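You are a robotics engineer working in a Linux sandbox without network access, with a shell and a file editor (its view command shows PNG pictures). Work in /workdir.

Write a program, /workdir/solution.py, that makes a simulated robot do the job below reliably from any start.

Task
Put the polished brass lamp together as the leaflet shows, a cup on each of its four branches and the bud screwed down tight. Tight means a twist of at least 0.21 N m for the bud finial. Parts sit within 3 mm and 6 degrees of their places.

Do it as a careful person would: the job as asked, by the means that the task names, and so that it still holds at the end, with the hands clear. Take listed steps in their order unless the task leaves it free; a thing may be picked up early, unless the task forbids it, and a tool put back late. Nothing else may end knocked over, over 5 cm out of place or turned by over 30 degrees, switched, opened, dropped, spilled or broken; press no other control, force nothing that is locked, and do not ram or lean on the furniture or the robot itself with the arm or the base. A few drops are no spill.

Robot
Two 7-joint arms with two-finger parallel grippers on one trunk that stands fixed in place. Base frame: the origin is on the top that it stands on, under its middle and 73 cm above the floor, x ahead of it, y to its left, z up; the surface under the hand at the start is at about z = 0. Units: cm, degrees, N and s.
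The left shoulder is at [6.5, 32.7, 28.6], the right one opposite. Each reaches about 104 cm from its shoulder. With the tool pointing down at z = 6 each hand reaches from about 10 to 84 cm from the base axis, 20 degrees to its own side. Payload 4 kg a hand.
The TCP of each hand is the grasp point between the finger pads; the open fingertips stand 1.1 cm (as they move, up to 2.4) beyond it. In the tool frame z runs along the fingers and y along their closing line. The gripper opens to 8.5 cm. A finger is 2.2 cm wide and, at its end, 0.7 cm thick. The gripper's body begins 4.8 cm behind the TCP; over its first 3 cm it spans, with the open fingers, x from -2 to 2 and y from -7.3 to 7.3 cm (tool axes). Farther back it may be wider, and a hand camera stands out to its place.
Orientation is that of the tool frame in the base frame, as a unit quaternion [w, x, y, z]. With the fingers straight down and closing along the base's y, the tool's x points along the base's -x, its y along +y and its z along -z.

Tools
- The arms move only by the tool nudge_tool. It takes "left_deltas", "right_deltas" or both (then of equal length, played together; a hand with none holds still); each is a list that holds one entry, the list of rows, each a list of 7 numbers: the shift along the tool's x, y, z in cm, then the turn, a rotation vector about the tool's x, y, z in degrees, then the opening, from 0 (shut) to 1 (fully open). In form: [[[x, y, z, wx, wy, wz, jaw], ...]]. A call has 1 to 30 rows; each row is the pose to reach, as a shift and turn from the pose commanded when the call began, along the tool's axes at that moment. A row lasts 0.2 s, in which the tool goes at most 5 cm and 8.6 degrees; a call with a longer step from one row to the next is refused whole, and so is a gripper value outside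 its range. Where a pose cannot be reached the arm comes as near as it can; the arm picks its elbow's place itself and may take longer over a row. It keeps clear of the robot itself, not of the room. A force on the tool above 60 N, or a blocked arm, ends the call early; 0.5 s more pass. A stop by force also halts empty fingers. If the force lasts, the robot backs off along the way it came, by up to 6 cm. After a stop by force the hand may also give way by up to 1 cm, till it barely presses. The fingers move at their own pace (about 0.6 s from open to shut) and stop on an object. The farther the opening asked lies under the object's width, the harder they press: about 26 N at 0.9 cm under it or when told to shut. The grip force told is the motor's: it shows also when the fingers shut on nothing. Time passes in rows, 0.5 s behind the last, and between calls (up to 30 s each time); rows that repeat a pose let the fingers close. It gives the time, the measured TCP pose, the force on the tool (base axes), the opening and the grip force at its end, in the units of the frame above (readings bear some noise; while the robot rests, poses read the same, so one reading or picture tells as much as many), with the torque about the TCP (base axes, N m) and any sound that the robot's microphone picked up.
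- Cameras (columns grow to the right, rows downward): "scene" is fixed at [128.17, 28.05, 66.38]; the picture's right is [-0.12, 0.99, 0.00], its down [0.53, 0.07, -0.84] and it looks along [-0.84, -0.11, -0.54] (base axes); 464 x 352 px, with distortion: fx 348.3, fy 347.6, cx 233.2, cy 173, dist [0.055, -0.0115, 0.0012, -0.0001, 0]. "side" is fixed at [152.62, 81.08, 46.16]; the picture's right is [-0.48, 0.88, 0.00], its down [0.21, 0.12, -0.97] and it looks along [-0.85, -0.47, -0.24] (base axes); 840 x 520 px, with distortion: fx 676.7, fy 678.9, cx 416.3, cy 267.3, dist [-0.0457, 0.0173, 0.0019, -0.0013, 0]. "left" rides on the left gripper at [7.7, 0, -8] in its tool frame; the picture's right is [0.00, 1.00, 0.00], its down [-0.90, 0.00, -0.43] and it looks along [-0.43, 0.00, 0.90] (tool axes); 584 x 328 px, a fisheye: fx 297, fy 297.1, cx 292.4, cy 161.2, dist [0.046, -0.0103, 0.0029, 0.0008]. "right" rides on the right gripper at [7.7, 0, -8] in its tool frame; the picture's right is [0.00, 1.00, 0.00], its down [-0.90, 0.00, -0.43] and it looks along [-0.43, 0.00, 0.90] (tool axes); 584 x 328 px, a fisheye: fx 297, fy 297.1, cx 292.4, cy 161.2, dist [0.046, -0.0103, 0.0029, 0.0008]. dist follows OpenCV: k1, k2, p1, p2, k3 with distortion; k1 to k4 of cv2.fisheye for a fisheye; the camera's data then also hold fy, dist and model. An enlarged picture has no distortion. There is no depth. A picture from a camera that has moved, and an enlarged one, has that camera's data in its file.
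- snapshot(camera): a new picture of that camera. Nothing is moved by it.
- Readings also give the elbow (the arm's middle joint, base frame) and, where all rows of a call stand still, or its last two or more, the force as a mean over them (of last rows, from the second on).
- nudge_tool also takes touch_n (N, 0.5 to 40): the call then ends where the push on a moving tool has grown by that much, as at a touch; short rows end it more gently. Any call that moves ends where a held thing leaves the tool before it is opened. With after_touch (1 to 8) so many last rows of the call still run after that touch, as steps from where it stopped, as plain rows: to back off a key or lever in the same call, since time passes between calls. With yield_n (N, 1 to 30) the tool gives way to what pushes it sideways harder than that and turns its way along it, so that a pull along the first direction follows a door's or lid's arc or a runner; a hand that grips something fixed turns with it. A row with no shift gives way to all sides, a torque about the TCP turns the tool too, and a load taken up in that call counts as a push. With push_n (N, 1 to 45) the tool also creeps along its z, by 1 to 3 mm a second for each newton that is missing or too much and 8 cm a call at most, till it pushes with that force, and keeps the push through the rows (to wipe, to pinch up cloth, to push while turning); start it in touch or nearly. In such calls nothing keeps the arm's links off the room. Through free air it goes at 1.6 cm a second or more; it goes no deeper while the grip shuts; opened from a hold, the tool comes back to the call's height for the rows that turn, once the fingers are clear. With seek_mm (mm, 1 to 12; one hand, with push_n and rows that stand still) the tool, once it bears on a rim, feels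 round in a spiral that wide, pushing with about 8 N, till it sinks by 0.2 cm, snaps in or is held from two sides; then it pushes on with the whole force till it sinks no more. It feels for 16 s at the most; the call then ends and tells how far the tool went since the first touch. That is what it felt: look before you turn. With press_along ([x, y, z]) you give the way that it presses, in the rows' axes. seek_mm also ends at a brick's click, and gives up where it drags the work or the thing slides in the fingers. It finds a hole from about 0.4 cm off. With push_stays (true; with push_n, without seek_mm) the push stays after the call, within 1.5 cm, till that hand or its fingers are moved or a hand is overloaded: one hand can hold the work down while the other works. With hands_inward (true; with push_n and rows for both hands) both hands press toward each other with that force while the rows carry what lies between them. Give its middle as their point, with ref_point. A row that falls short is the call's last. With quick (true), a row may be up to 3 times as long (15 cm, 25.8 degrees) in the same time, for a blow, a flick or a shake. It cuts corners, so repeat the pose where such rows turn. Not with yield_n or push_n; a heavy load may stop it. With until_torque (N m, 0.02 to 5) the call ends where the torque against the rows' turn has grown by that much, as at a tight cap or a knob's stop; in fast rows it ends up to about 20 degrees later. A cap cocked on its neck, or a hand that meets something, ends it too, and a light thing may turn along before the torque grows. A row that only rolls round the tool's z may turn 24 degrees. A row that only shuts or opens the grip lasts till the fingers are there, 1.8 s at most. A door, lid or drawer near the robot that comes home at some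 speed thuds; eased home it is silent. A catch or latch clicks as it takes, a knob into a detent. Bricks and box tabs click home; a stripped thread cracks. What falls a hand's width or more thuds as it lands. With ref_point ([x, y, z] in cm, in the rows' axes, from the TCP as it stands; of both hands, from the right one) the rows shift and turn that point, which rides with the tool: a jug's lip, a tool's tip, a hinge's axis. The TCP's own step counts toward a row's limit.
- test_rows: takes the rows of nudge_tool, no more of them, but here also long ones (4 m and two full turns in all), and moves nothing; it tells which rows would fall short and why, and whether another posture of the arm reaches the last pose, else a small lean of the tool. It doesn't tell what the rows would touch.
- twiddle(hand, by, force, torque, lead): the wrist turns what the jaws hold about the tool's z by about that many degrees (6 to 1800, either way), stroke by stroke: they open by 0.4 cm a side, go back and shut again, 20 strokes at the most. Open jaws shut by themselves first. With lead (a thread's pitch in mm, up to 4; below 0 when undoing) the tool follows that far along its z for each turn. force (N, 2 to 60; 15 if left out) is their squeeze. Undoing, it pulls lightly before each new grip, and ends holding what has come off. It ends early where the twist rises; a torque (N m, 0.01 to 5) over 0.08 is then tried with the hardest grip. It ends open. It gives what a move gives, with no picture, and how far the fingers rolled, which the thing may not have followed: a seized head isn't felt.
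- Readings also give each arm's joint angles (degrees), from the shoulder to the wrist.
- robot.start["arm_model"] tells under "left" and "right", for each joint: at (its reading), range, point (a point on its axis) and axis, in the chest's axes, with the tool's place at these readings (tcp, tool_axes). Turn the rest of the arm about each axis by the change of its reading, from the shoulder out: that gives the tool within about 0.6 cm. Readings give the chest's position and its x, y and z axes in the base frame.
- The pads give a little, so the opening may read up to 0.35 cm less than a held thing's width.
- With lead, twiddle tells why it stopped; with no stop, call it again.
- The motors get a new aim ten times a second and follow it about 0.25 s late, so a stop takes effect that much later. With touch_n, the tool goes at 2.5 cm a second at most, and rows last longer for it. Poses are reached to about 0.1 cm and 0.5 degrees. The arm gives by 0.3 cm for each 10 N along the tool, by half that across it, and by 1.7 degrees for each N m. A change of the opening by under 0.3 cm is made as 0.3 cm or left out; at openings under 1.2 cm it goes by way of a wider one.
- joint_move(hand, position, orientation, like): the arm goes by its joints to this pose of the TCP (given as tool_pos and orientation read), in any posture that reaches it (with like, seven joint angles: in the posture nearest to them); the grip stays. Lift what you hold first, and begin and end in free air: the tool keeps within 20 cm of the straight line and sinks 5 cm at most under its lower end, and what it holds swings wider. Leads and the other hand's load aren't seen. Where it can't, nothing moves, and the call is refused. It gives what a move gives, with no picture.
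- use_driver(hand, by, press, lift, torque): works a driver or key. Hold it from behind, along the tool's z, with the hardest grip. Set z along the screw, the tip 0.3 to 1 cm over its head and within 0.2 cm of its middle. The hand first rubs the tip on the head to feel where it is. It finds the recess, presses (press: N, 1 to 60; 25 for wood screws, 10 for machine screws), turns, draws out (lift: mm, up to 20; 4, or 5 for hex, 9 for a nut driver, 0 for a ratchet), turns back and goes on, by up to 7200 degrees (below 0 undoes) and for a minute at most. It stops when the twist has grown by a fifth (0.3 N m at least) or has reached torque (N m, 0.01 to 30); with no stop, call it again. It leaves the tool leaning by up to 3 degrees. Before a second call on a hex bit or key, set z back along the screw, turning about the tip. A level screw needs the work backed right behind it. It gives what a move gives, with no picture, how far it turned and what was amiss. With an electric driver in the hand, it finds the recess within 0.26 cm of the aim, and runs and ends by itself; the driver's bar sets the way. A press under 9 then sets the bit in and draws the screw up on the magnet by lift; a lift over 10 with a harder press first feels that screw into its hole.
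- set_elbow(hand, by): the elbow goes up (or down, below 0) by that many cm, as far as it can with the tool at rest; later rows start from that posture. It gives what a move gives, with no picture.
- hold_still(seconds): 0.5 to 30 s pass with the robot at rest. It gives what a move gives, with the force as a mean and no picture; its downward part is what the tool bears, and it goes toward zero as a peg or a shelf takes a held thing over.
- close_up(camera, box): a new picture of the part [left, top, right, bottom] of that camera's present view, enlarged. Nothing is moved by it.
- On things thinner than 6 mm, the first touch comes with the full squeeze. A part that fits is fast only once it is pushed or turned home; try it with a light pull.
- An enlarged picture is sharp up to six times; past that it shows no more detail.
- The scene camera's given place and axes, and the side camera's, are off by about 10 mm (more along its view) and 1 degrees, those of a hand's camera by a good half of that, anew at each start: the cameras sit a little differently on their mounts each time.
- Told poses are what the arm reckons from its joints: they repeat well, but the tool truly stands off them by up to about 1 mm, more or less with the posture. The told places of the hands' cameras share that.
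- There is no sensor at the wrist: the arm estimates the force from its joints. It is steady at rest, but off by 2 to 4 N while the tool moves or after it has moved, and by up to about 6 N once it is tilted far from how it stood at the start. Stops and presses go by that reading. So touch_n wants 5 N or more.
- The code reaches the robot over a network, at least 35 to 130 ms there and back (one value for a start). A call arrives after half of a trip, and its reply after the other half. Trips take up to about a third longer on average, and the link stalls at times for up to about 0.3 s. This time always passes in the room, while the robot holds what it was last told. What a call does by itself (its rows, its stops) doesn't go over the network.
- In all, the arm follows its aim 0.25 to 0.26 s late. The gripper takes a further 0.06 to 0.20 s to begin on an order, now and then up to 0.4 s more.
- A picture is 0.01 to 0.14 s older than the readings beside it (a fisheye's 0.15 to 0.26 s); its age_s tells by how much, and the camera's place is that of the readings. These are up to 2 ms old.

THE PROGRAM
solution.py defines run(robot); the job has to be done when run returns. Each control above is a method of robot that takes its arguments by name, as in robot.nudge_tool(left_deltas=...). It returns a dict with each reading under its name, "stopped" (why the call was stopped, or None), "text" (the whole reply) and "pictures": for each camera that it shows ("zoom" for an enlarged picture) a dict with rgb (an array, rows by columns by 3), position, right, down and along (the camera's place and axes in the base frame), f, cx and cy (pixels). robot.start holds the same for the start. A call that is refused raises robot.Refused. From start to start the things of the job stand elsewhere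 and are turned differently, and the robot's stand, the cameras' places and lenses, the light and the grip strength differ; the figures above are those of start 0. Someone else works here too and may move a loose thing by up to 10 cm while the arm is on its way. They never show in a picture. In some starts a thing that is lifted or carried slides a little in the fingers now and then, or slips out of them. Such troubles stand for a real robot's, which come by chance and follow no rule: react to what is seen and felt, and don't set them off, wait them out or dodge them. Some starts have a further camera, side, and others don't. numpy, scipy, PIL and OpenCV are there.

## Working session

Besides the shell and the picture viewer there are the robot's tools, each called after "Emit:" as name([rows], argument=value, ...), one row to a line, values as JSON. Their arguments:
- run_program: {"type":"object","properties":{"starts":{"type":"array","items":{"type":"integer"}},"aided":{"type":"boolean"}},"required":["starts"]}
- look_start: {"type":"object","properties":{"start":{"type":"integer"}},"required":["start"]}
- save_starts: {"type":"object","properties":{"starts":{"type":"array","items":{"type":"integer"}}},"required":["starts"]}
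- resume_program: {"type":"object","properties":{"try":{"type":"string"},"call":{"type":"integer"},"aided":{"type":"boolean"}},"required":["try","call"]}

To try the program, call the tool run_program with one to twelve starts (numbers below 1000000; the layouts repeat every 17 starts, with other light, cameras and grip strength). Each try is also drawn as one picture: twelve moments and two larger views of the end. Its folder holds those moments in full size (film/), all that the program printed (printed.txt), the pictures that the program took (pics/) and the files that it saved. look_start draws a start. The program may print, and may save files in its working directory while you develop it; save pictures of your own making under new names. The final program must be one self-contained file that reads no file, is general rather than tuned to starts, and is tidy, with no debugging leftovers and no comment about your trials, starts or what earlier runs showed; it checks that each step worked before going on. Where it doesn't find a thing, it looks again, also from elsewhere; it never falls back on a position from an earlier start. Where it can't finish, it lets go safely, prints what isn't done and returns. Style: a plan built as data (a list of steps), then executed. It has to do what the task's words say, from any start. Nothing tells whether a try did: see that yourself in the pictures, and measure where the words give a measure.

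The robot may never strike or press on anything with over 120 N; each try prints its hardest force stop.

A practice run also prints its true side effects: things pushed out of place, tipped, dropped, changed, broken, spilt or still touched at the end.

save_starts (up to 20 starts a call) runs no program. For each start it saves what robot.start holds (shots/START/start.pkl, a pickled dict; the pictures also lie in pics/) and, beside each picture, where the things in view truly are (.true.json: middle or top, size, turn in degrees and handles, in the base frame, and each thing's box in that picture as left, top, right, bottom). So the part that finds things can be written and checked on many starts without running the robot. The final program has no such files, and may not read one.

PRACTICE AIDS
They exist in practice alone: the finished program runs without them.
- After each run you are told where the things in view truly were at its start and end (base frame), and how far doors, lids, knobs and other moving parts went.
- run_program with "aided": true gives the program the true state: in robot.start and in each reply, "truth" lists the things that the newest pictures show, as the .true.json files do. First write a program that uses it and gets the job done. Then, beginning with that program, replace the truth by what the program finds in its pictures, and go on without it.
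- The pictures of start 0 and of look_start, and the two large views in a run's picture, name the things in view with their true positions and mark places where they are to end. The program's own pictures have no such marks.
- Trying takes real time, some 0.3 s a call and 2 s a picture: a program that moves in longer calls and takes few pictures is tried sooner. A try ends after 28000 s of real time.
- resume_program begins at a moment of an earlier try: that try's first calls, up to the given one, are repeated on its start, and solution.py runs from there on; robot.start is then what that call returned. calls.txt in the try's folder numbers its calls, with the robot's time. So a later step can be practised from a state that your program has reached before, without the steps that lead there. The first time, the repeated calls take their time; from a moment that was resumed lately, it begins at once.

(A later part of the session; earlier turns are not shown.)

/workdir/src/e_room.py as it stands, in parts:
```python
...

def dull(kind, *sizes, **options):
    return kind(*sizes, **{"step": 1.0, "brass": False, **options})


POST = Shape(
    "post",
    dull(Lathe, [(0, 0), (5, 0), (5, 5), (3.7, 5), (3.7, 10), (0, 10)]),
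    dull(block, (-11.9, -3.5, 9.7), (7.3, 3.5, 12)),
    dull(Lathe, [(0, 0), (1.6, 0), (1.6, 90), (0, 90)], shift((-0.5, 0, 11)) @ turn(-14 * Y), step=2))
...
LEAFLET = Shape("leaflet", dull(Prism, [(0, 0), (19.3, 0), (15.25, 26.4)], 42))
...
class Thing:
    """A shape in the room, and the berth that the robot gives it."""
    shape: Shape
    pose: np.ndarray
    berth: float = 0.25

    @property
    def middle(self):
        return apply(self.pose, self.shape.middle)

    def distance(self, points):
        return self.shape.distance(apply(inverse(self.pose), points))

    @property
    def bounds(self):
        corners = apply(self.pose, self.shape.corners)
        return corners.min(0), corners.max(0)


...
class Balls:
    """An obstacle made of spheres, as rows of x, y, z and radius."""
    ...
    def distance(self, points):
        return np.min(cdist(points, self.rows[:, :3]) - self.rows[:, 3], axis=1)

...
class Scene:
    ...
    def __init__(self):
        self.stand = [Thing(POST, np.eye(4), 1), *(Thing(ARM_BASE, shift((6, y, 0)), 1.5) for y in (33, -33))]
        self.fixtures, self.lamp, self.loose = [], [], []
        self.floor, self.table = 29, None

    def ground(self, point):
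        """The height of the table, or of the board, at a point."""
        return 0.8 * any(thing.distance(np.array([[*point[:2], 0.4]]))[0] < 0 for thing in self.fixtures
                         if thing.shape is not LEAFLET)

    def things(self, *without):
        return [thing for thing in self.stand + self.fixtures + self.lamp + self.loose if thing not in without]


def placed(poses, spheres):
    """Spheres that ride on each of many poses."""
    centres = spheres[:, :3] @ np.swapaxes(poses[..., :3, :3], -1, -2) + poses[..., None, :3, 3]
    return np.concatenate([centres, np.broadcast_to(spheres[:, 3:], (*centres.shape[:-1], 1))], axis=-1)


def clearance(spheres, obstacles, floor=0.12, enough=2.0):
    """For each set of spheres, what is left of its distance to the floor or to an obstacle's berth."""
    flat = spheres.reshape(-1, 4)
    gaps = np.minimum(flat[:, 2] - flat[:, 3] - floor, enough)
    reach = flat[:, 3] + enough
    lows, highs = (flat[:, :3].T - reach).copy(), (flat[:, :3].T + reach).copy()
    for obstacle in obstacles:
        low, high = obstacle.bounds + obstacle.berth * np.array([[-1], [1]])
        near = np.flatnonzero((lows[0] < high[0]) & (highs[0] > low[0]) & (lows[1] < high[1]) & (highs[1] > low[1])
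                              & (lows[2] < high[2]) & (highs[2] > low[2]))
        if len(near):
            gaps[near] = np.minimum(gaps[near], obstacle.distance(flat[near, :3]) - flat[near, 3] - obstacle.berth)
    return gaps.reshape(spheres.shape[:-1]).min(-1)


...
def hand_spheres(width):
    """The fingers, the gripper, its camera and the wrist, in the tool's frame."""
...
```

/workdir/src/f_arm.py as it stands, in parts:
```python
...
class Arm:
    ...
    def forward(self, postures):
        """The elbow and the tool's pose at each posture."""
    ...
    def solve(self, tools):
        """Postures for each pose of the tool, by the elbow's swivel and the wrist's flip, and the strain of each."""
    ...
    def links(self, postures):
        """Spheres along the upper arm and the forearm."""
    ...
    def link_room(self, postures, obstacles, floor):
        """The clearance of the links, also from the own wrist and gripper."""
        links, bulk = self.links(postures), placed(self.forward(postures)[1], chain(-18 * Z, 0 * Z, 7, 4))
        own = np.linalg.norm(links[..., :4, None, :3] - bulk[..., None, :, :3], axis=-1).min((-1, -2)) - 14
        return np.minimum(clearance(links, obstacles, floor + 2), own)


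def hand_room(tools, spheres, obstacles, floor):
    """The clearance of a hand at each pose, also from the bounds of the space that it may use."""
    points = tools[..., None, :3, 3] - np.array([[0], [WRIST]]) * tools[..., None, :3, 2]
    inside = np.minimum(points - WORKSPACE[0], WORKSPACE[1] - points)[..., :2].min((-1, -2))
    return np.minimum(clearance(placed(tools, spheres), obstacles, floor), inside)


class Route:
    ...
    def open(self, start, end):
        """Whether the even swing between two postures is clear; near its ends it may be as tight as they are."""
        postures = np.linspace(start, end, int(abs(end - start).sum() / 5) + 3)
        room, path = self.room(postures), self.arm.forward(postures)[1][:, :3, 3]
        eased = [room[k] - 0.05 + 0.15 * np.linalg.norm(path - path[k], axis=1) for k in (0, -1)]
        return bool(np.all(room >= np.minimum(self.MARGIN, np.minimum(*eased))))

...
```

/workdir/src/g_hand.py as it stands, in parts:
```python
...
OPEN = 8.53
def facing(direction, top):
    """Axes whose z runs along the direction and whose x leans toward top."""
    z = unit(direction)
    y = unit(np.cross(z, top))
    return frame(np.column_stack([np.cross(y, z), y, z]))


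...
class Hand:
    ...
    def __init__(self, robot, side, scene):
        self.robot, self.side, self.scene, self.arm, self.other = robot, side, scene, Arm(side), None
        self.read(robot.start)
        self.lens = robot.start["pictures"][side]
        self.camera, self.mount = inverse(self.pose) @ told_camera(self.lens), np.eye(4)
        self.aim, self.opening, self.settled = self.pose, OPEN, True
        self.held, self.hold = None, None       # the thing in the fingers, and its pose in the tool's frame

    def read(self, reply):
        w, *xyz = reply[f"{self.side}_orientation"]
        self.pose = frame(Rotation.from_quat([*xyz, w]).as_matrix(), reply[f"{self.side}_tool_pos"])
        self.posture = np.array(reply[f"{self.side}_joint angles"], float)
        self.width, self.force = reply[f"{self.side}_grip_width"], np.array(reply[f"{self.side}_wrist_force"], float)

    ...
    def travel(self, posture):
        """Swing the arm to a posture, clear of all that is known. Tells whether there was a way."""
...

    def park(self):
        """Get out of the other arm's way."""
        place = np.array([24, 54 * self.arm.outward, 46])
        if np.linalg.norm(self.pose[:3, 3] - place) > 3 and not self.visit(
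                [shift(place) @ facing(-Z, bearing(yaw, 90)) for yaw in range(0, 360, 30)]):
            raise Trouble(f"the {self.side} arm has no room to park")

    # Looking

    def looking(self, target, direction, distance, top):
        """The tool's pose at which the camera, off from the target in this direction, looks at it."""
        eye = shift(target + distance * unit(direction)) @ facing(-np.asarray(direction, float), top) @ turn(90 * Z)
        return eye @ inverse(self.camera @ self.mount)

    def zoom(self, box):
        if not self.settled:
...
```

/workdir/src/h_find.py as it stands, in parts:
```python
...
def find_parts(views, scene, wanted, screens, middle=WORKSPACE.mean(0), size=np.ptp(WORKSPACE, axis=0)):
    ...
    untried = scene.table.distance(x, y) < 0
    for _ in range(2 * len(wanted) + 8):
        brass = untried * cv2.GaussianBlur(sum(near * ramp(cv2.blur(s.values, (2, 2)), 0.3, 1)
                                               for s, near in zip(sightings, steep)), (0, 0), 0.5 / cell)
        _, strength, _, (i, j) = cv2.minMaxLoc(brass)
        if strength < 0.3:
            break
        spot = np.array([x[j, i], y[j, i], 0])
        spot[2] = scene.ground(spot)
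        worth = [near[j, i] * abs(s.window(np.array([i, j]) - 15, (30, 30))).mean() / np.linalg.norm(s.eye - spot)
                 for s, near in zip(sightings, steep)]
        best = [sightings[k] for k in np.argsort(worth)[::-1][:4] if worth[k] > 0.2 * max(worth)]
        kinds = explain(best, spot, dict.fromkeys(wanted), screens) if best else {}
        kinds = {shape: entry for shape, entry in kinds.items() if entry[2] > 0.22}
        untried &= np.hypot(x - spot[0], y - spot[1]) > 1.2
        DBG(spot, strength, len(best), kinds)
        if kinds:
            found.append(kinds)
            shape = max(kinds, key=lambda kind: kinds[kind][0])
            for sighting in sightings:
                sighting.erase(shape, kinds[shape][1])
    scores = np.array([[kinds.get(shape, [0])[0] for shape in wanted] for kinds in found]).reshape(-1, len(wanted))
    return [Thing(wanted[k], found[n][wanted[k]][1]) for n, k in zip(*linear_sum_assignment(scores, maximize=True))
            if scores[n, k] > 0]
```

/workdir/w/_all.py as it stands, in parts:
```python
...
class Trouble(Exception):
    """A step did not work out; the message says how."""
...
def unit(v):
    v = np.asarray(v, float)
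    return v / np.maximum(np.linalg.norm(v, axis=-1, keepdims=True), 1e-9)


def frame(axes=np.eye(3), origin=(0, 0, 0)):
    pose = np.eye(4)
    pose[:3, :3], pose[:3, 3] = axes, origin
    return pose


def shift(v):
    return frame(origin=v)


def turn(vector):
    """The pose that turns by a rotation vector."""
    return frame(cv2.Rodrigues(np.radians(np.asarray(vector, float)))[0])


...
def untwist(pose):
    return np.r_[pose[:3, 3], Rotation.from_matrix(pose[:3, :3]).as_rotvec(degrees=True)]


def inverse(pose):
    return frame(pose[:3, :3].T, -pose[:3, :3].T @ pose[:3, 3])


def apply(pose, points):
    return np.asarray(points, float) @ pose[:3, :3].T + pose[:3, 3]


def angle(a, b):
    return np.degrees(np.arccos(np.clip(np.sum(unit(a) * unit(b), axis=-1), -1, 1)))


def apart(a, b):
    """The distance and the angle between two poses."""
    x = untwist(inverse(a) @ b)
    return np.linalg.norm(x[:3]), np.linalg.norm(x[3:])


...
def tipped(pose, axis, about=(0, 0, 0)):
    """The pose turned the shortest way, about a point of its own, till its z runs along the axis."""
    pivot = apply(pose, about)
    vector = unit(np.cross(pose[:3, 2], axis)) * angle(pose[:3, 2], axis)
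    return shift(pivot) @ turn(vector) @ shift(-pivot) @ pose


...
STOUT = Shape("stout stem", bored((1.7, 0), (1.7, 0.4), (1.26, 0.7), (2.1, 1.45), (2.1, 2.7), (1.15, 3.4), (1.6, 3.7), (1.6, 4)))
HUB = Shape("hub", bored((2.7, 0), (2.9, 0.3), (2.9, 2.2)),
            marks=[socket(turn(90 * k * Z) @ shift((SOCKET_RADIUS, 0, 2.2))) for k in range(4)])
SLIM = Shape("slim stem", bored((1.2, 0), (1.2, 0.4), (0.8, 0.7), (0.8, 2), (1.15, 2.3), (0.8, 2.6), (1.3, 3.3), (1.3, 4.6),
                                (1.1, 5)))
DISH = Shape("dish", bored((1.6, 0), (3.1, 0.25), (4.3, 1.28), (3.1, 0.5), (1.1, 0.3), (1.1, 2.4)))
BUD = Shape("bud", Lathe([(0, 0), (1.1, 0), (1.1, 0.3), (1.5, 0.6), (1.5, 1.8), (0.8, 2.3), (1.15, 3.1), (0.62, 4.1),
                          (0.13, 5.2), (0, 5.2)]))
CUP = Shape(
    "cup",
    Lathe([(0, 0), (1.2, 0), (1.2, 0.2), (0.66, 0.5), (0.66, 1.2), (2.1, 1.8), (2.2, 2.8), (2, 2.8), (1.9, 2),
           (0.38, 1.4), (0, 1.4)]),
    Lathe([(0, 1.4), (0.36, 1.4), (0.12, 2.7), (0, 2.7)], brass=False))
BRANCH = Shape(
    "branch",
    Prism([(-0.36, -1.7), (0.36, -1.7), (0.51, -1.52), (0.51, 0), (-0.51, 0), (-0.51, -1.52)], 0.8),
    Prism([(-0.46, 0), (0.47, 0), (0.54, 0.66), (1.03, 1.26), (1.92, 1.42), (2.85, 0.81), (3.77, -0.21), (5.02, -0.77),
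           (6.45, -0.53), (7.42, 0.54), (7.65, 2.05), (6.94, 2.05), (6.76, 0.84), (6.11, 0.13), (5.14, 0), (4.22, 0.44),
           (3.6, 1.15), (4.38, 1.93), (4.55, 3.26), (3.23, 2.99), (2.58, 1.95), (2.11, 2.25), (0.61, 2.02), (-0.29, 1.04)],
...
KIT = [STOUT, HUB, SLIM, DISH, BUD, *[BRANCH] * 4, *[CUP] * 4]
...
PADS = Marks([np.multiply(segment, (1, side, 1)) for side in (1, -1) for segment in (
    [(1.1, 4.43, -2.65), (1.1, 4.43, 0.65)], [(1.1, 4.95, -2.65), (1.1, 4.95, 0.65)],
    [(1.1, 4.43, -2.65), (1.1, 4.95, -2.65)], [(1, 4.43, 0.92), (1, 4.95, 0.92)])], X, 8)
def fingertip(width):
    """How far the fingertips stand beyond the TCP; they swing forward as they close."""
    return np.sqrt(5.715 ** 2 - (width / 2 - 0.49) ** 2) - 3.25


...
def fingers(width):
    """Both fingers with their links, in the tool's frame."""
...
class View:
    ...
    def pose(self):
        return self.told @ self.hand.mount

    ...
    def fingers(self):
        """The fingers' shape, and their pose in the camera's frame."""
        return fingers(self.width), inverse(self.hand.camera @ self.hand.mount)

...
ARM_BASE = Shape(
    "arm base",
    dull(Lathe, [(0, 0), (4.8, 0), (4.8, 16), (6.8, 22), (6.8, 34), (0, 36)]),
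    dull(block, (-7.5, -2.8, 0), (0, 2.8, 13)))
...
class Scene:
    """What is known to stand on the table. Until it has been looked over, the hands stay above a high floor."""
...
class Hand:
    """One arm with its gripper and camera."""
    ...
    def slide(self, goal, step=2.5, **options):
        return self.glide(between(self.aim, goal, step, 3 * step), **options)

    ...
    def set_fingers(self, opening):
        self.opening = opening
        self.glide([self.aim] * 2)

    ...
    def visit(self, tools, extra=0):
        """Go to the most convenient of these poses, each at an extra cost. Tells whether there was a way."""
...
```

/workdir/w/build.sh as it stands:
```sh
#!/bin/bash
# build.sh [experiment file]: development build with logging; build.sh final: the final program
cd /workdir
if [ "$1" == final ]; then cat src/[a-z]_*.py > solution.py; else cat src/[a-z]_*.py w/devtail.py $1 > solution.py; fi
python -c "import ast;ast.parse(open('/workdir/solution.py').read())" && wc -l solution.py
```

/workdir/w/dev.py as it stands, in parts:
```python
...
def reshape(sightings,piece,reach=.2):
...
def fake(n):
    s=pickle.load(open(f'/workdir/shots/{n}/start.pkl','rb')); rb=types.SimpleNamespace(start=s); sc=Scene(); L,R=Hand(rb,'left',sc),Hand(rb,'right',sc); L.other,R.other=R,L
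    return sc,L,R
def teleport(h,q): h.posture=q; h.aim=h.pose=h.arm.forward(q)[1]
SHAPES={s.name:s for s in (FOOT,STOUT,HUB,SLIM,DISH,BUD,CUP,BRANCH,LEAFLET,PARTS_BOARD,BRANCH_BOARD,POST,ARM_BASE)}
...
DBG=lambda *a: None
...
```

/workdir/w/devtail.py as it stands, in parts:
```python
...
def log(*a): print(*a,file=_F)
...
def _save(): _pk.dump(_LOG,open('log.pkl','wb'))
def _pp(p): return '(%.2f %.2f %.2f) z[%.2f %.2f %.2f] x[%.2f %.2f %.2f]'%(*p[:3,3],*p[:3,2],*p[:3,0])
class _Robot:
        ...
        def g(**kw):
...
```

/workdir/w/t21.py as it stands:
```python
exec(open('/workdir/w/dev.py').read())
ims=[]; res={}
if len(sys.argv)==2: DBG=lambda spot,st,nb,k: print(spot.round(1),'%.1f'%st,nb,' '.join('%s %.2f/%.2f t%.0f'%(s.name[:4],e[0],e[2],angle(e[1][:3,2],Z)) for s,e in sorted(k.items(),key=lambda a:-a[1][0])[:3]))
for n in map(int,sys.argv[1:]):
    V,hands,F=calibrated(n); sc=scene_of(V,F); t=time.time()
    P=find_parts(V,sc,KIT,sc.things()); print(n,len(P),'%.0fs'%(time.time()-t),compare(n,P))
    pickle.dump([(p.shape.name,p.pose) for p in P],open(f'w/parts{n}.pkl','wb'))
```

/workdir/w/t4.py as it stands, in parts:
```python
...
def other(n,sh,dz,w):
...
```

View /workdir/w/m.png

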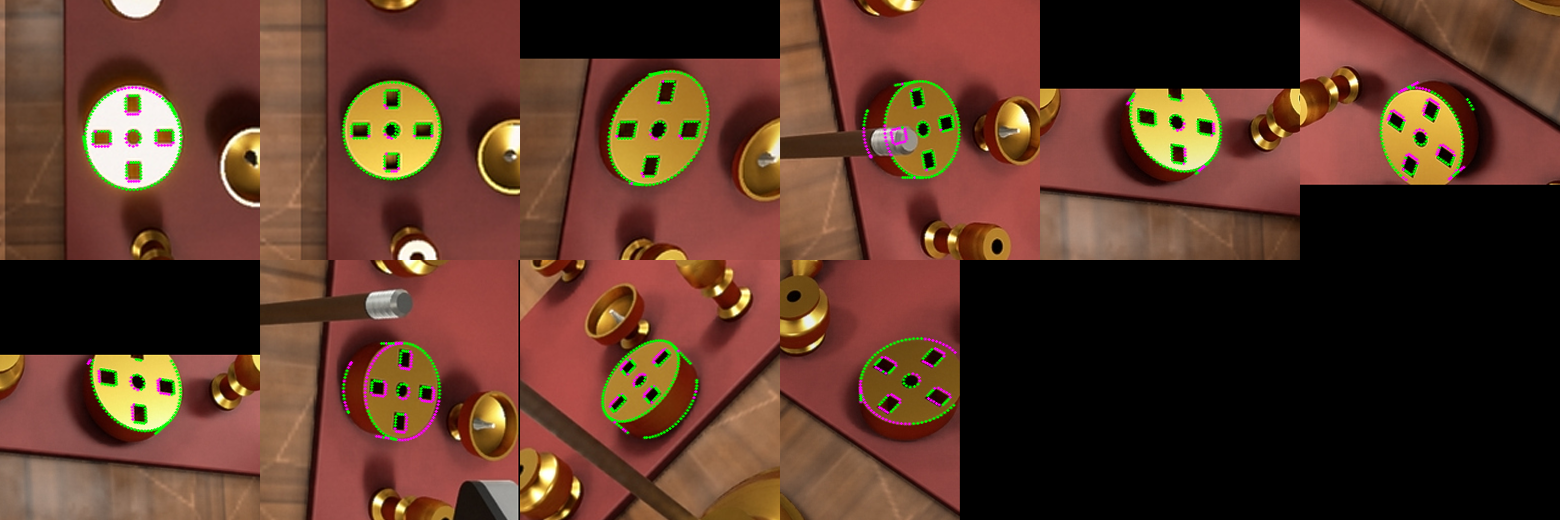

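```bash
cd /workdir
python - <<'EOF'
p='src/h_find.py'; s=open(p).read()
s=s.replace('''        if kinds:
            found.append(kinds)
''','''        if kinds:
            found.append({shape: (score * min(strength, 1.2), pose) for shape, (score, pose, _) in kinds.items()})
''').replace("        DBG(spot, strength, len(best), kinds)\n","")
open(p,'w').write(s)

p='src/e_room.py'; s=open(p).read()
s=s.replace('''    """A shape in the room, and the berth that the robot gives it."""
    shape: Shape
    pose: np.ndarray
    berth: float = 0.25
''','''    """A shape in the room, the berth that the robot gives it, and the parts that have been put on it."""
    shape: Shape
    pose: np.ndarray
    berth: float = 0.25
    riders: list = field(default_factory=list)

    def move(self, pose):
        for rider in self.riders:
            rider.move(pose @ inverse(self.pose) @ rider.pose)
        self.pose = pose
''')
s=s.replace("Thing(POST, np.eye(4), 1)","Thing(POST, np.eye(4), 0.5)")
s=s.replace("def clearance(spheres, obstacles, floor=0.12, enough=2.0):","def clearance(spheres, obstacles, floor, enough=2.0):")
s=s.replace('''def dull(kind''','''GRAZE = 0.12      # how near the fingers may come to the table or a board


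def dull(kind''')
open(p,'w').write(s)

p='src/f_arm.py'; s=open(p).read()
s=s.replace("def hand_room(tools, spheres, obstacles, floor):","def hand_room(tools, spheres, obstacles, floor, enough=2.0):").replace("np.minimum(clearance(placed(tools, spheres), obstacles, floor), inside)","np.minimum(clearance(placed(tools, spheres), obstacles, floor, enough), inside)")
open(p,'w').write(s)

p='src/g_hand.py'; s=open(p).read()
s=s.replace('''        self.held, self.hold = None, None       # the thing in the fingers, and its pose in the tool's frame
''','''        self.held, self.hold, self.grip = None, None, None      # the thing in the fingers, its pose in them, and how
        self.home = self.arm.solve(shift((24, 54 * self.arm.outward, 46)) @ facing(-Z, X))
        self.home = self.home[0][self.home[1].argmin()]
''')
i=s.index('    def park(self):'); j=s.index('    # Looking')
s=s[:i]+'''    def parked(self):
        """The arm at its home, as an obstacle to the other one."""
        tool = self.arm.forward(self.home)[1]
        return Balls(np.concatenate([placed(tool, hand_spheres(OPEN)), self.arm.links(self.home)]), 3.0)

    def park(self):
        """Get out of the other arm's way."""
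        if abs(self.posture - self.home).max() > 12 and not self.travel(self.home):
            raise Trouble(f"the {self.side} arm has no way home")

'''+s[j:]
open(p,'w').write(s)
EOF
cat > src/j_plan.py <<'EOF'
# ------------------------------------------------------------------------------------------------- gripping

BACK, RISE = 8.0, 7.0       # how far a hand comes in along its fingers, and how far it lifts a part
BANDS = {STOUT: (2.07, 4.25), HUB: (1.25, 5.8), SLIM: (3.95, 2.6), DISH: (1.5, 2.2), BUD: (1.2, 3.05),
         CUP: (2.45, 4.3)}      # the height and the width at which a turned part is gripped


@dataclass(eq=False)
class Grip:
    """The tool's pose in a part's frame, the widths of the shut and the open fingers, and what the grip is good for."""
    tool: np.ndarray
    width: float
    opening: float
    cost: float
    final: bool


def pinches(shape, point, closing, toward, width, leans, cost, final):
    """Grips about a point, with the fingers pointing one way or leaning from it about their closing line."""
    upright = frame(np.column_stack([np.cross(closing, toward), closing, toward]))
    for lean, depth, offset in product(leans, (0.55, 0.9, 1.5), (0, 0.45, -0.45)):
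        tool = shift(point) @ turn(lean * closing) @ upright @ shift((offset, 0, depth - fingertip(width)))
        skin = apply(inverse(tool), shape.skin[::3])
        if fingers(round(width + 0.25, 1)).distance(skin).min() < 0 or skin[abs(skin[:, 0]) < 2.5, 2].min() < -4.2:
            continue
        for play, flip in product((0.8, 0.35), (0, 180)):
            opening = round(width + 2 * play, 1)
            if fingers(opening).distance(np.concatenate([skin, skin + Z, skin + 2 * Z])).min() > 0.12:
                yield Grip(tool @ turn(flip * Z), width, opening,
                           cost + abs(lean - leans[0]) / 40 + 1.5 * (1.5 - depth) + abs(offset) + 3 * (0.8 - play),
                           final(lean))


@lru_cache
def grips(shape):
    if shape is not BRANCH:
        height, width = BANDS[shape]
        leans = {STOUT: (50, 40, 60, 75, 90, 0, 20), HUB: (50, 40, 60, 75, 90, 0, 20)}.get(
            shape, (0, 15, 30, 45, 60, 70, 80, 90, 105))
        return list(pinches(shape, height * Z, Y, -Z, width, leans, 0, lambda lean: shape is not BUD or lean == 0))
    found = []
    for x, z, cost in ((2.2, 1.5, 0), (3.3, 1.2, 1)):
        found += pinches(shape, (x, 0, z), Y, -Z, 0.7, (20, 0, 10, 35, 50, 70, 90, -20, -45), cost, lambda lean: True)
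    for side, (x, z, slope, width, cost) in product((1, -1), ((0, -0.9, 0, 1.02, 0), (4.79, 1.23, 100.5, 4.05, 1),
                                                              (3.8, 2.46, -43, 1.57, 2))):
        found += pinches(shape, (x, 0, z), apply(turn(-slope * Y), X), side * Y, width, (0, 15, -15, 30, -30, 45, -45),
                         cost, lambda lean: False)
    return found


def alike(shape, pose):
    """The poses in which a part fills the same room; for a turned one, the first has its y level."""
    if shape is BRANCH:
        return pose[None]
    level = np.degrees(np.arctan2(pose[2, 1], pose[2, 0])) if pose[2, 2] < 0.999 else 0
    return np.array([pose @ turn((level + spin) * Z) for spin in range(0, 360, 15)])


def stances(hand, contacts, grip, rise, obstacles):
    """Where the hand can come in open to each pose and go up shut, or the other way about.

    Gives, for both flips of the wrist, the cost and the postures at the outer and at the upper end.
    """
    costs, ends = np.full((len(contacts), 2), np.inf), np.zeros((2, len(contacts), 2, 7))
    live, room = np.flatnonzero(contacts[:, 2, 2] < 0.3), np.full(len(contacts), 0.6)
    path = [(shift(up * Z), np.eye(4), grip.width) for up in np.linspace(0, rise, int(rise / 2.5) + 1)]
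    path[1:1] = [(np.eye(4), shift(-back * Z), grip.opening) for back in (0, 1.5, 4, BACK)]
    for before, after, width in path:
        tools, spheres = before @ contacts[live] @ after, hand_spheres(round(width, 1))
        room[live] = np.minimum(room[live], hand_room(tools, spheres, obstacles, GRAZE, 0.6))
        live = live[room[live] >= 0]
        if not len(live):
            return costs, ends
    postures, strain = hand.arm.solve(np.array([contacts[live] @ shift(-BACK * Z), shift(rise * Z) @ contacts[live],
                                                contacts[live]]))
    strain = np.where(np.ptp(postures, axis=0).max(-1) < 50, strain.max(0), np.inf).reshape(len(live), 2, -1)
    postures = postures.reshape(3, len(live), 2, -1, 7)
    for swivel in np.argsort(strain, axis=-1).transpose(2, 0, 1)[:4]:
        n, flip = np.nonzero(np.isinf(costs[live]) & np.isfinite(np.take_along_axis(strain, swivel[..., None], -1)[..., 0]))
        if len(n):
            clear = hand.arm.link_room(postures[:, n, flip, swivel[n, flip]], obstacles, GRAZE).min(0) > 1
            n, flip = n[clear], flip[clear]
            costs[live[n], flip] = strain[n, flip, swivel[n, flip]] + 3 * (0.6 - room[live[n]])
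            ends[:, live[n], flip] = postures[:2, n, flip, swivel[n, flip]]
    return costs, ends


class Reach:
    """How one hand can use each of some grips on a part at each of some poses."""
    KEPT = 5

    def __init__(self, hand, poses, choice, rise, obstacles):
        self.hand, self.poses, self.grips = hand, np.array(poses), choice
        costs, ends = np.full((len(choice), len(poses), 2), np.inf), np.zeros((2, len(choice), len(poses), 2, 7))
        for size in {(grip.width, grip.opening) for grip in choice}:
            group = [k for k, grip in enumerate(choice) if (grip.width, grip.opening) == size]
            contacts = self.poses @ np.array([choice[k].tool for k in group])[:, None]
            cost, end = stances(hand, contacts.reshape(-1, 4, 4), choice[group[0]], rise, obstacles)
            costs[group], ends[:, group] = cost.reshape(len(group), -1, 2), end.reshape(2, len(group), -1, 2, 7)
        self.costs = costs.reshape(len(choice), 2 * len(poses))
        self.outer, self.upper = ends.reshape(2, len(choice), 2 * len(poses), 7)

    def feasible(self):
        return [grip for grip, costs in zip(self.grips, self.costs) if np.isfinite(costs).any()]

    def onward(self, grip, postures):
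        """The least cost of carrying the part to one of the poses, from each of the postures."""
        if grip not in self.grips:
            return np.full(len(postures), np.inf)
        k = self.grips.index(grip)
        return np.min(self.costs[k] + cdist(postures, self.upper[k], "chebyshev") / 60, axis=1)
EOF
cat >> w/dev.py <<'EOF'
def world(n):
    sc,L,R=fake(n); C=pickle.load(open('w/cal11.pkl','rb'))[n]; F=[Thing(SHAPES[k],p) for k,p in C[1]]
    F[1].berth=.3; F[2].berth=F[3].berth=GRAZE; sc.lamp=F[:1]; sc.fixtures=F[1:]; sc.floor=GRAZE
    sc.loose=[Thing(SHAPES[k],p) for k,p in pickle.load(open(f'w/parts{n}.pkl','rb'))]
    for h in (L,R): teleport(h,h.home)
    return sc,L,R
EOF
python w/t21.py 8; cat > w/t23.py <<'EOF'
exec(open('/workdir/w/dev.py').read())
for s in dict.fromkeys(KIT):
    t=time.time(); print(s.name,len(grips(s)),'%.1f'%(time.time()-t),end='; ')
from collections import Counter
print(Counter((g.width,g.opening) for g in grips(BRANCH)))
for n in map(int,sys.argv[1:]):
    sc,L,R=world(n); out=[]; t=time.time()
    for p in sc.loose:
        r=[Reach(h,alike(p.shape,p.pose),grips(p.shape),RISE,sc.things(p)+[h.other.parked()]) for h in (L,R)]
        f=[x.feasible() for x in r]; best=min([np.min(x.costs.min(1)+[g.cost for g in x.grips]) for x in r])
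        out.append('%s%.0f %d/%d %.1f'%(p.shape.name[:3],angle(p.pose[:3,2],Z),len(f[0]),len(f[1]),best)+(str(sorted({g.width for x in f for g in x})) if p.shape is BRANCH else ''))
    print(n,'%.0fs'%(time.time()-t),'; '.join(out))
print(L.home,R.home)
EOF
export OMP_NUM_THREADS=1 OPENBLAS_NUM_THREADS=1; python w/t23.py 0 1 2 3 4 5 > w/o1.txt & python w/t23.py 7 8 9 10 13 14 > w/o2.txt; wait; cat w/o1.txt; tail -n +2 w/o2.txt
```

```text
8 13 20s []
stout stem 252 0.2; hub 252 0.2; slim stem 324 0.2; dish 62 0.2; bud 324 0.1; branch 1392 1.0; cup 324 0.2; Counter({(4.05, 5.7): 252, (4.05, 4.8): 252, (0.7, 2.3): 234, (0.7, 1.4): 234, (1.02, 1.7): 208, (1.02, 2.6): 204, (1.57, 2.3): 8})
0 11s bra86 0/0 inf[]; bra10 288/144 0.1[0.7]; bra11 254/18 1.9[0.7]; bra80 50/12 3.0[1.02, 1.57, 4.05]; hub1 52/48 3.0; dis2 53/12 0.9; sto2 160/132 0.9; bud106 102/0 3.7; cup4 158/90 0.0; sli1 214/180 0.0; cup4 168/70 0.0; cup45 130/2 2.0; cup8 150/134 0.3
1 9s bra99 32/32 4.1[4.05]; bra11 314/266 2.3[0.7]; hub0 72/72 2.6; sto1 162/162 0.6; cup1 164/146 0.0; cup63 16/8 5.3; cup2 113/148 0.4; cup1 162/116 0.0; dis2 26/56 2.5; bud105 32/78 3.6; bra83 12/0 6.6[4.05]; sli0 197/204 0.0; bra89 0/0 inf[]
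2 11s hub0 64/40 2.7; bra90 0/0 inf[]; cup62 208/208 1.6; bra89 0/0 inf[]; sto1 134/112 0.9; bud104 84/0 3.5; cup1 166/97 0.0; bra90 6/0 5.5[4.05]; bra89 0/0 inf[]; dis1 53/9 1.0; cup2 164/66 0.0; cup3 170/98 0.0; sli88 68/0 3.7
3 12s hub0 56/56 2.9; sto1 159/123 0.7; bra89 0/0 inf[]; bud1 58/28 1.7; cup0 162/101 0.0; sli0 216/204 0.0; bra19 30/18 3.8[0.7]; bra90 0/0 inf[]; cup1 157/111 0.0; dis1 53/9 1.2; bra89 0/0 inf[]; cup1 162/89 0.0; cup2 164/38 0.0
4 10s hub1 68/40 2.7; bud105 24/56 4.3; bra89 16/16 3.9[4.05]; cup1 102/174 0.5; sto1 122/158 0.8; bra1 346/326 0.5[0.7]; bra91 2/2 5.8[4.05]; sli1 152/127 0.8; cup2 110/131 0.4; cup1 66/174 0.4; bra87 0/0 inf[]; cup2 86/176 0.8; dis2 10/54 0.9
5 9s bra94 0/0 inf[]; hub0 68/68 2.7; sli88 0/0 inf; bra1 160/396 1.2[0.7]; cup1 149/138 0.4; sto1 162/160 0.6; cup0 176/106 0.4; cup1 88/174 0.8; bra87 66/40 3.8[1.57, 4.05]; dis3 18/58 0.9; bra10 72/138 1.0[0.7]; cup1 123/152 1.1; bud106 0/0 inf
[-49.399  -4.245   0.     82.504   0.    101.741  49.399] [-49.399  -4.245   0.     82.504   0.    101.741  49.399]
7 10s sto17 157/121 0.5; sli0 216/194 0.0; hub0 64/64 2.7; bra90 0/0 inf[]; bra18 328/402 0.7[0.7]; cup2 156/164 0.0; bud105 142/142 2.5; cup1 150/98 0.0; cup7 103/116 0.4; bra92 0/0 inf[]; cup10 150/218 0.0; bra90 0/0 inf[]; dis2 29/56 1.4
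8 9s hub1 27/32 3.0; sto1 126/162 0.6; cup59 0/0 inf; sli0 172/173 0.4; cup0 120/176 0.8; bud106 68/124 3.8; bra18 346/408 1.0[0.7]; bra87 0/0 inf[]; bra1 292/292 1.3[0.7]; bra90 12/12 4.1[4.05]; dis1 11/56 1.0; cup0 90/148 1.2; cup1 32/184 0.4
9 9s hub1 64/64 2.7; cup1 178/140 0.5; bra95 0/0 inf[]; cup62 120/36 2.4; sto2 168/168 0.6; sli0 214/174 0.0; cup62 2/2 5.7; bra103 0/4 3.7[1.02]; bud105 72/72 3.5; cup3 168/186 0.2; dis2 32/58 0.9; bra89 0/0 inf[]; bra11 76/0 2.4[0.7]
10 9s hub1 42/56 2.7; cup62 0/4 6.7; sto1 128/164 0.5; cup2 100/158 0.9; cup1 83/156 0.4; bra1 364/364 1.3[0.7]; sli1 118/194 0.0; bra90 0/0 inf[]; bra73 0/0 inf[]; bra1 372/372 1.2[0.7]; cup0 52/184 0.4; dis3 3/58 0.9; bud105 0/132 3.3
13 12s bra92 0/0 inf[]; sli0 210/214 0.0; bra81 0/0 inf[]; hub0 67/64 2.7; sto0 152/158 0.9; cup1 179/148 0.0; bra89 0/0 inf[]; bud105 68/40 4.0; cup0 157/114 0.0; cup60 230/48 1.5; dis1 53/9 1.0; bra90 0/0 inf[]; cup1 166/84 0.0
14 13s bra89 0/0 inf[]; bra89 0/0 inf[]; bra18 71/50 2.4[0.7]; bra66 0/0 inf[]; hub0 66/74 2.7; sto0 154/119 0.5; sli0 216/216 0.0; dis1 53/15 1.0; cup3 202/168 0.0; cup2 178/92 0.0; bud105 112/0 3.5; cup2 161/112 0.0; cup5 196/170 0.0
[-49.399  -4.245   0.     82.504   0.    101.741  49.399] [-49.399  -4.245   0.     82.504   0.    101.741  49.399]
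```

```bash
cd /workdir; cat > w/e7.py <<'EOF'
def run(robot):
    robot=_Robot(robot); scene=Scene(); L,R=Hand(robot,'left',scene),Hand(robot,'right',scene); L.other,R.other=R,L
    def test(h,poses,w):
        b=inverse(h.aim); r=robot.test_rows(**{h.side+'_deltas':[[[*untwist(b@p).tolist(),w/OPEN] for p in poses]]})
        return r
    def probe(name,h,first,direction,obs,w,n=26,step=.4):
        poses=[shift(12*Z)@first,first]+[shift(step*k*unit(direction))@first for k in range(1,n)]
        r=test(h,poses,w); txt=r['text'].replace('\n',' | ')
        room=clearance(placed(np.array(poses),hand_spheres(w)),obs,-9,9)
        log(name,'room',room.round(1).tolist()); log('    ',txt[:700])
    try:
        for h in (L,R): h.slide(shift(max(36-h.pose[2,3],0)*Z)@h.aim,4)
        R.park(); L.park()
        base=[Thing(ARM_BASE,shift((6,-33,0)),0)]; post=[Thing(POST,np.eye(4),0)]
        for nm,top in (('tang',X+Y),('rad',X-Y)):
            T=shift((17,-24,4))@facing(-Z*2-unit(X+Y),top)
            if L.visit([shift(29*Z)@T]): probe('L near right base '+nm,L,T,-X-Y,base,8.5)
        T=shift((17,6,4))@facing(-Z,X)
        if L.visit([shift(29*Z)@T]): probe('L near post',L,T,-X-.3*Y,post,8.5,step=.5)
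        L.park()
        T=shift((22,-33,4))@facing(-Z-X,X)
        if R.visit([shift(29*Z)@T]): probe('R own base',R,T,-X,base,8.5,step=.5)
        R.park()
        # hand-over
        P=shift((42,0,38))@turn(180*Z)@turn(45*X)
        ga=[g for g in grips(BRANCH) if g.width==1.02]; gb=[g for g in grips(BRANCH) if g.width==.7]
        best=None
        for yaw,roll in product(range(0,360,30),(45,-45,60,-60)):
            P=shift((42,0,38))@turn(yaw*Z)@turn(roll*X)
            for a in sorted(ga,key=lambda g:g.cost)[:4]:
              for b in sorted(gb,key=lambda g:g.cost)[:2]:
                c=L.arm.solve(P@a.tool)[1].min()+R.arm.solve(P@b.tool)[1].min()-(P@b.tool)[1,2]+(P@a.tool)[1,2]
                if best is None or c<best[0]: best=c,P,a,b
        c,P,a,b=best; log('cost',c,_pp(P),_pp(P@a.tool),_pp(P@b.tool))
        L.visit([P@a.tool]); L.set_fingers(1.0); R.set_fingers(2.3); R.visit([P@b.tool@shift(-12*Z)])
        own=[Balls(placed(L.pose,hand_spheres(1.0)),0)]
        for side in (0,-1,-2):
            first=P@shift(side*X)@b.tool@shift(-9*Z); poses=[first@shift(.5*k*Z) for k in range(26)]
            r=test(R,poses,2.3); log('hand-over',side,clearance(placed(np.array(poses),hand_spheres(2.3)),own,-9,9).round(1).tolist()); log('    ',r['text'].replace('\n',' | ')[:700])
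        log(R.slide(P@b.tool,.5,touch_n=8),apart(R.pose,P@b.tool))
        robot.snapshot(camera='right'); robot.snapshot(camera='left')
    finally:
        _save(); log('real',_tm.time()-_T0,'cpu',_tm.process_time())
EOF
w/build.sh w/e7.py
```

```text
1395 solution.py
```

Emit:
run_program(starts=[8])

```text
start 8: the program ran to its end; ended at 61 s after 25 calls; force stops 0; side effects: none; picture: runs/012_start8/film.png
truly, at the start (base frame, cm): lamp foot middle [32.9, -19.7, 10.1], turned 113.0 degrees; stout lamp stem middle [40.0, -36.0, 2.8], turned -90.0 degrees; branch hub middle [31.0, -36.0, 1.9], turned -90.0 degrees; slim lamp stem middle [23.6, -37.3, 3.3], turned 34.0 degrees; crown dish middle [42.0, -53.6, 2.0], turned 49.0 degrees; lamp branch middle [15.6, 22.3, 1.2], turned 25.0 degrees; lamp branch middle [32.2, 16.8, 2.1], turned -65.0 degrees; lamp branch middle [16.3, 9.5, 1.5], turned 70.0 degrees; lamp branch middle [20.8, 1.3, 3.3], turned 172.0 degrees; wick cup middle [29.4, -43.3, 2.2], turned -87.0 degrees; wick cup middle [29.4, -56.7, 2.2], turned 22.0 degrees; wick cup middle [19.0, -50.0, 2.2], turned 39.0 degrees; wick cup middle [13.7, -34.3, 1.7], turned -113.0 degrees; bud finial middle [43.3, -40.6, 2.0], turned 67.0 degrees; brass lamp leaflet middle [60.2, -49.7, 13.3], turned -92.0 degrees; lamp parts board middle [30.5, -45.0, 0.4], turned -90.0 degrees
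truly, at the end (base frame, cm): lamp foot middle [32.9, -19.7, 10.1], turned 113.0 degrees; stout lamp stem middle [40.0, -36.0, 2.8], turned -90.0 degrees; branch hub middle [31.0, -36.0, 1.9], turned -90.0 degrees; slim lamp stem middle [23.6, -37.3, 3.3], turned 34.0 degrees; crown dish middle [42.0, -53.6, 2.0], turned 49.0 degrees; lamp branch middle [15.6, 22.3, 1.2], turned 25.0 degrees; lamp branch middle [32.2, 16.8, 2.1], turned -65.0 degrees; lamp branch middle [16.3, 9.5, 1.5], turned 70.0 degrees; lamp branch middle [20.8, 1.3, 3.3], turned 172.0 degrees; wick cup middle [29.4, -43.3, 2.2], turned -87.0 degrees; wick cup middle [29.4, -56.7, 2.2], turned 22.0 degrees; wick cup middle [19.0, -50.0, 2.2], turned 39.0 degrees; wick cup middle [13.7, -34.3, 1.7], turned -113.0 degrees; bud finial middle [43.3, -40.6, 2.0], turned 67.0 degrees; branch board middle [22.3, 10.5, 1.3], turned 172.0 degrees
```

```bash
cd /workdir; grep -v '^   #' runs/012_start8/trace.txt | cut -c1-760; tail -3 runs/012_start8/trace.txt | cut -c1-400
```

```text
L near right base tang room [6.2, 8.2, 7.8, 7.4, 7.0, 6.6, 6.2, 5.8, 5.4, 5.0, 4.6, 4.2, 3.8, 3.4, 3.1, 2.6, 2.2, 1.8, 1.4, 1.0, 0.7, 0.2, -0.1, -0.5, -1.0, -1.3, -1.7]
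     left hand would fall short: row 22, 23, 24, 25, 26, 27 (row 22: the arm would meet the robot's body; short by 0.5 cm and 0.0 degrees; no clear posture reaches the last pose from here)
L near post room [9.0, 4.2, 3.7, 3.3, 2.8, 2.3, 1.8, 1.3, 0.9, 0.4, -0.0, -0.4, -0.7, -0.8, -0.9, -0.9, -0.9, -0.9, -0.9, -1.0, -1.3, -1.8, -2.0, -2.0, -2.0, -2.0, -2.0]
     left hand would fall short: row 25, 26, 27 (row 25: the arm would meet the robot's body; short by 0.3 cm and 0.0 degrees; no clear posture reaches the last pose from here)
R own base room [9.0, 9.0, 9.0, 9.0, 8.9, 8.5, 8.0, 7.5, 7.1, 6.6, 6.1, 5.7, 5.2, 4.7, 4.3, 3.8, 3.4, 3.0, 2.6, 2.2, 1.8, 1.4, 1.0, 0.8, 0.4, 0.1, -0.1]
     right hand would fall short: row 24, 25, 26, 27 (row 24: the arm would meet the robot's body; short by 0.6 cm and 0.0 degrees; no clear posture reaches the last pose from here)
cost -0.9439027845711948 (42.00 0.00 38.00) z[0.35 -0.61 0.71] x[-0.87 -0.50 0.00] (41.34 1.14 38.05) z[0.35 -0.61 -0.71] x[0.35 -0.61 0.71] (40.66 -2.74 39.70) z[-0.04 0.75 -0.66] x[0.93 0.26 0.24]
hand-over 0 [7.1, 6.8, 6.7, 6.5, 6.1, 5.6, 5.1, 4.7, 4.2, 3.7, 3.2, 2.7, 2.3, 1.8, 1.4, 1.0, 0.6, 0.3, 0.1, -0.2, -0.4, -0.5, -0.5, -0.5, -0.5, -1.0]
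     every row is in reach
hand-over -1 [6.7, 6.5, 6.3, 6.2, 5.8, 5.3, 4.8, 4.3, 3.9, 3.4, 2.9, 2.4, 2.0, 1.6, 1.1, 0.8, 0.4, 0.2, -0.1, -0.3, -0.4, -0.5, -0.4, -0.4, -0.6, -1.0]
     every row is in reach
hand-over -2 [6.4, 6.2, 6.1, 5.9, 5.6, 5.1, 4.6, 4.1, 3.7, 3.2, 2.8, 2.3, 1.9, 1.5, 1.2, 0.9, 0.6, 0.4, 0.3, 0.2, -0.1, -0.3, -0.4, -0.5, -0.4, -0.6]
     every row is in reach
True (np.float64(0.0620790101175287), np.float64(0.26690009837161416))
real 54.32520508766174 cpu 2.18909998
   #23 61s nudge r [0.0, -0.0, 12.0, 0.0, 0.0, -0.0, 0.27] {'touch_n': 8} -> [40.62, -2.7, 39.73] F [2.2, 0.5, -0.3] w 2.29 
True (np.float64(0.0620790101175287), np.float64(0.26690009837161416))
real 54.32520508766174 cpu 2.18909998
```

```bash
cd /workdir; python - <<'EOF'
p='src/e_room.py'; s=open(p).read()
s=s.replace("shift((6, y, 0)), 1.5)","shift((6, y, 0)), 0.5)")
i=s.index('    def ground(self'); j=s.index('    def things(self')
s=s[:i]+'''    def ground(self, points):
        """The height of the table, or of the board, at each point."""
        level = np.atleast_2d(points) * (1, 1, 0) + 0.4 * Z
        return 0.8 * np.any([0 * level[:, 0], *(thing.distance(level) < 0 for thing in self.fixtures
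                                               if thing.shape is not LEAFLET)], axis=0)

    def rested(self, shape, pose):
        """The pose set straight, if the part all but stands upright, and down on what is under it."""
        if shape is not BRANCH and angle(pose[:3, 2], Z) < 6:
            pose = tipped(pose, Z, shape.middle)
        skin = apply(pose, shape.skin)
        gap = np.percentile(skin[:, 2] - self.ground(skin), 0.2)
        return shift(-gap * Z) @ pose if abs(gap) < 0.4 else pose

'''+s[j:]
open(p,'w').write(s)
p='src/h_find.py'; s=open(p).read()
s=s.replace("spot[2] = scene.ground(spot)","spot[2] = scene.ground(spot)[0]")
s=s.replace('''    return [Thing(wanted[k], found[n][wanted[k]][1]) for n, k in zip(*linear_sum_assignment(scores, maximize=True))
            if scores[n, k] > 0]''','''    return [Thing(wanted[k], scene.rested(wanted[k], found[n][wanted[k]][1]))
            for n, k in zip(*linear_sum_assignment(scores, maximize=True)) if scores[n, k] > 0]''')
open(p,'w').write(s)
p='src/j_plan.py'; s=open(p).read()
s=s.replace("def pinches(shape, point, closing, toward, width, leans, cost, final):","def pinches(shape, point, closing, toward, width, leans, cost, final, depths=(1.5, 0.9, 0.55)):")
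s=s.replace("product(leans, (0.55, 0.9, 1.5), (0, 0.45, -0.45))","product(leans, depths, (0, 0.45, -0.45))")
s=s.replace("1.5 * (1.5 - depth)","2.5 * (1 - depth / depths[0])")
s=s.replace("cost, lambda lean: False)","cost, lambda lean: False, (0.5, 0.3, 0.15))")
open(p,'w').write(s)
p='w/dev.py'; s=open(p).read()
s=s.replace("sc.loose=[Thing(SHAPES[k],p) for","sc.loose=[Thing(SHAPES[k],sc.rested(SHAPES[k],p)) for")
open(p,'w').write(s)
p='w/t23.py'; s=open(p).read()
s=s.replace("        out.append(","        if best>4 or p.shape is BRANCH and abs(p.pose[2,2])<.8: out.append(").replace("print(L.home,R.home)","")
open(p,'w').write(s)
EOF
export OMP_NUM_THREADS=1 OPENBLAS_NUM_THREADS=1; python w/t23.py 0 1 2 3 4 5 > w/o1.txt & python w/t23.py 7 8 9 10 13 14 > w/o2.txt; wait; tail -n +2 w/o1.txt; tail -n +2 w/o2.txt
```

```text
0 12s bra86 40/36 4.1[1.57, 4.05]; bra80 104/20 2.8[1.02, 1.57, 4.05]
1 11s bra99 120/128 2.9[1.02, 1.57, 4.05]; bra83 28/0 5.3[4.05]; bra89 14/0 6.0[1.57]
2 11s bra90 112/104 2.7[1.02, 1.57, 4.05]; bra89 0/0 inf[]; bra90 40/18 3.9[1.57, 4.05]; bra89 24/6 3.2[1.02, 4.05]
3 15s bra89 62/62 3.1[1.02, 1.57, 4.05]; bra19 32/20 4.2[0.7, 1.57]; bra90 66/67 2.7[1.02, 4.05]; bra89 18/0 4.1[1.57, 4.05]
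4 11s bud105 24/68 4.1; bra89 112/116 2.6[1.02, 1.57, 4.05]; bra91 14/26 3.2[1.02, 1.57, 4.05]; bra87 4/60 3.1[1.02, 1.57, 4.05]
5 9s bra94 0/25 3.4[1.02, 1.57, 4.05]; sli88 8/0 5.3; bra87 152/84 2.4[1.57, 4.05]; bud106 0/0 inf
7 11s bra90 16/124 2.6[1.02, 1.57, 4.05]; bra92 8/2 6.1[1.57, 4.05]; bra90 32/10 5.9[1.02, 1.57, 4.05]
8 9s cup59 16/8 4.4; bra87 0/16 4.2[1.02, 4.05]; bra90 68/94 2.7[1.02, 1.57, 4.05]
9 10s bra95 8/6 6.3[1.57]; cup62 27/16 4.1; bra103 8/42 1.7[1.02, 4.05]; bra89 0/0 inf[]
10 9s cup62 12/18 4.9; bra90 0/30 2.7[1.02, 4.05]; bra73 4/40 2.8[1.02]
13 12s bra92 86/92 3.5[1.57, 4.05]; bra81 2/2 7.8[1.57]; bra89 3/0 6.2[1.57]; bud105 68/40 4.1; bra90 0/0 inf[]
14 14s bra89 4/4 3.6[1.02]; bra89 6/2 6.4[1.57]; bra66 48/78 4.2[1.02, 4.05]
```

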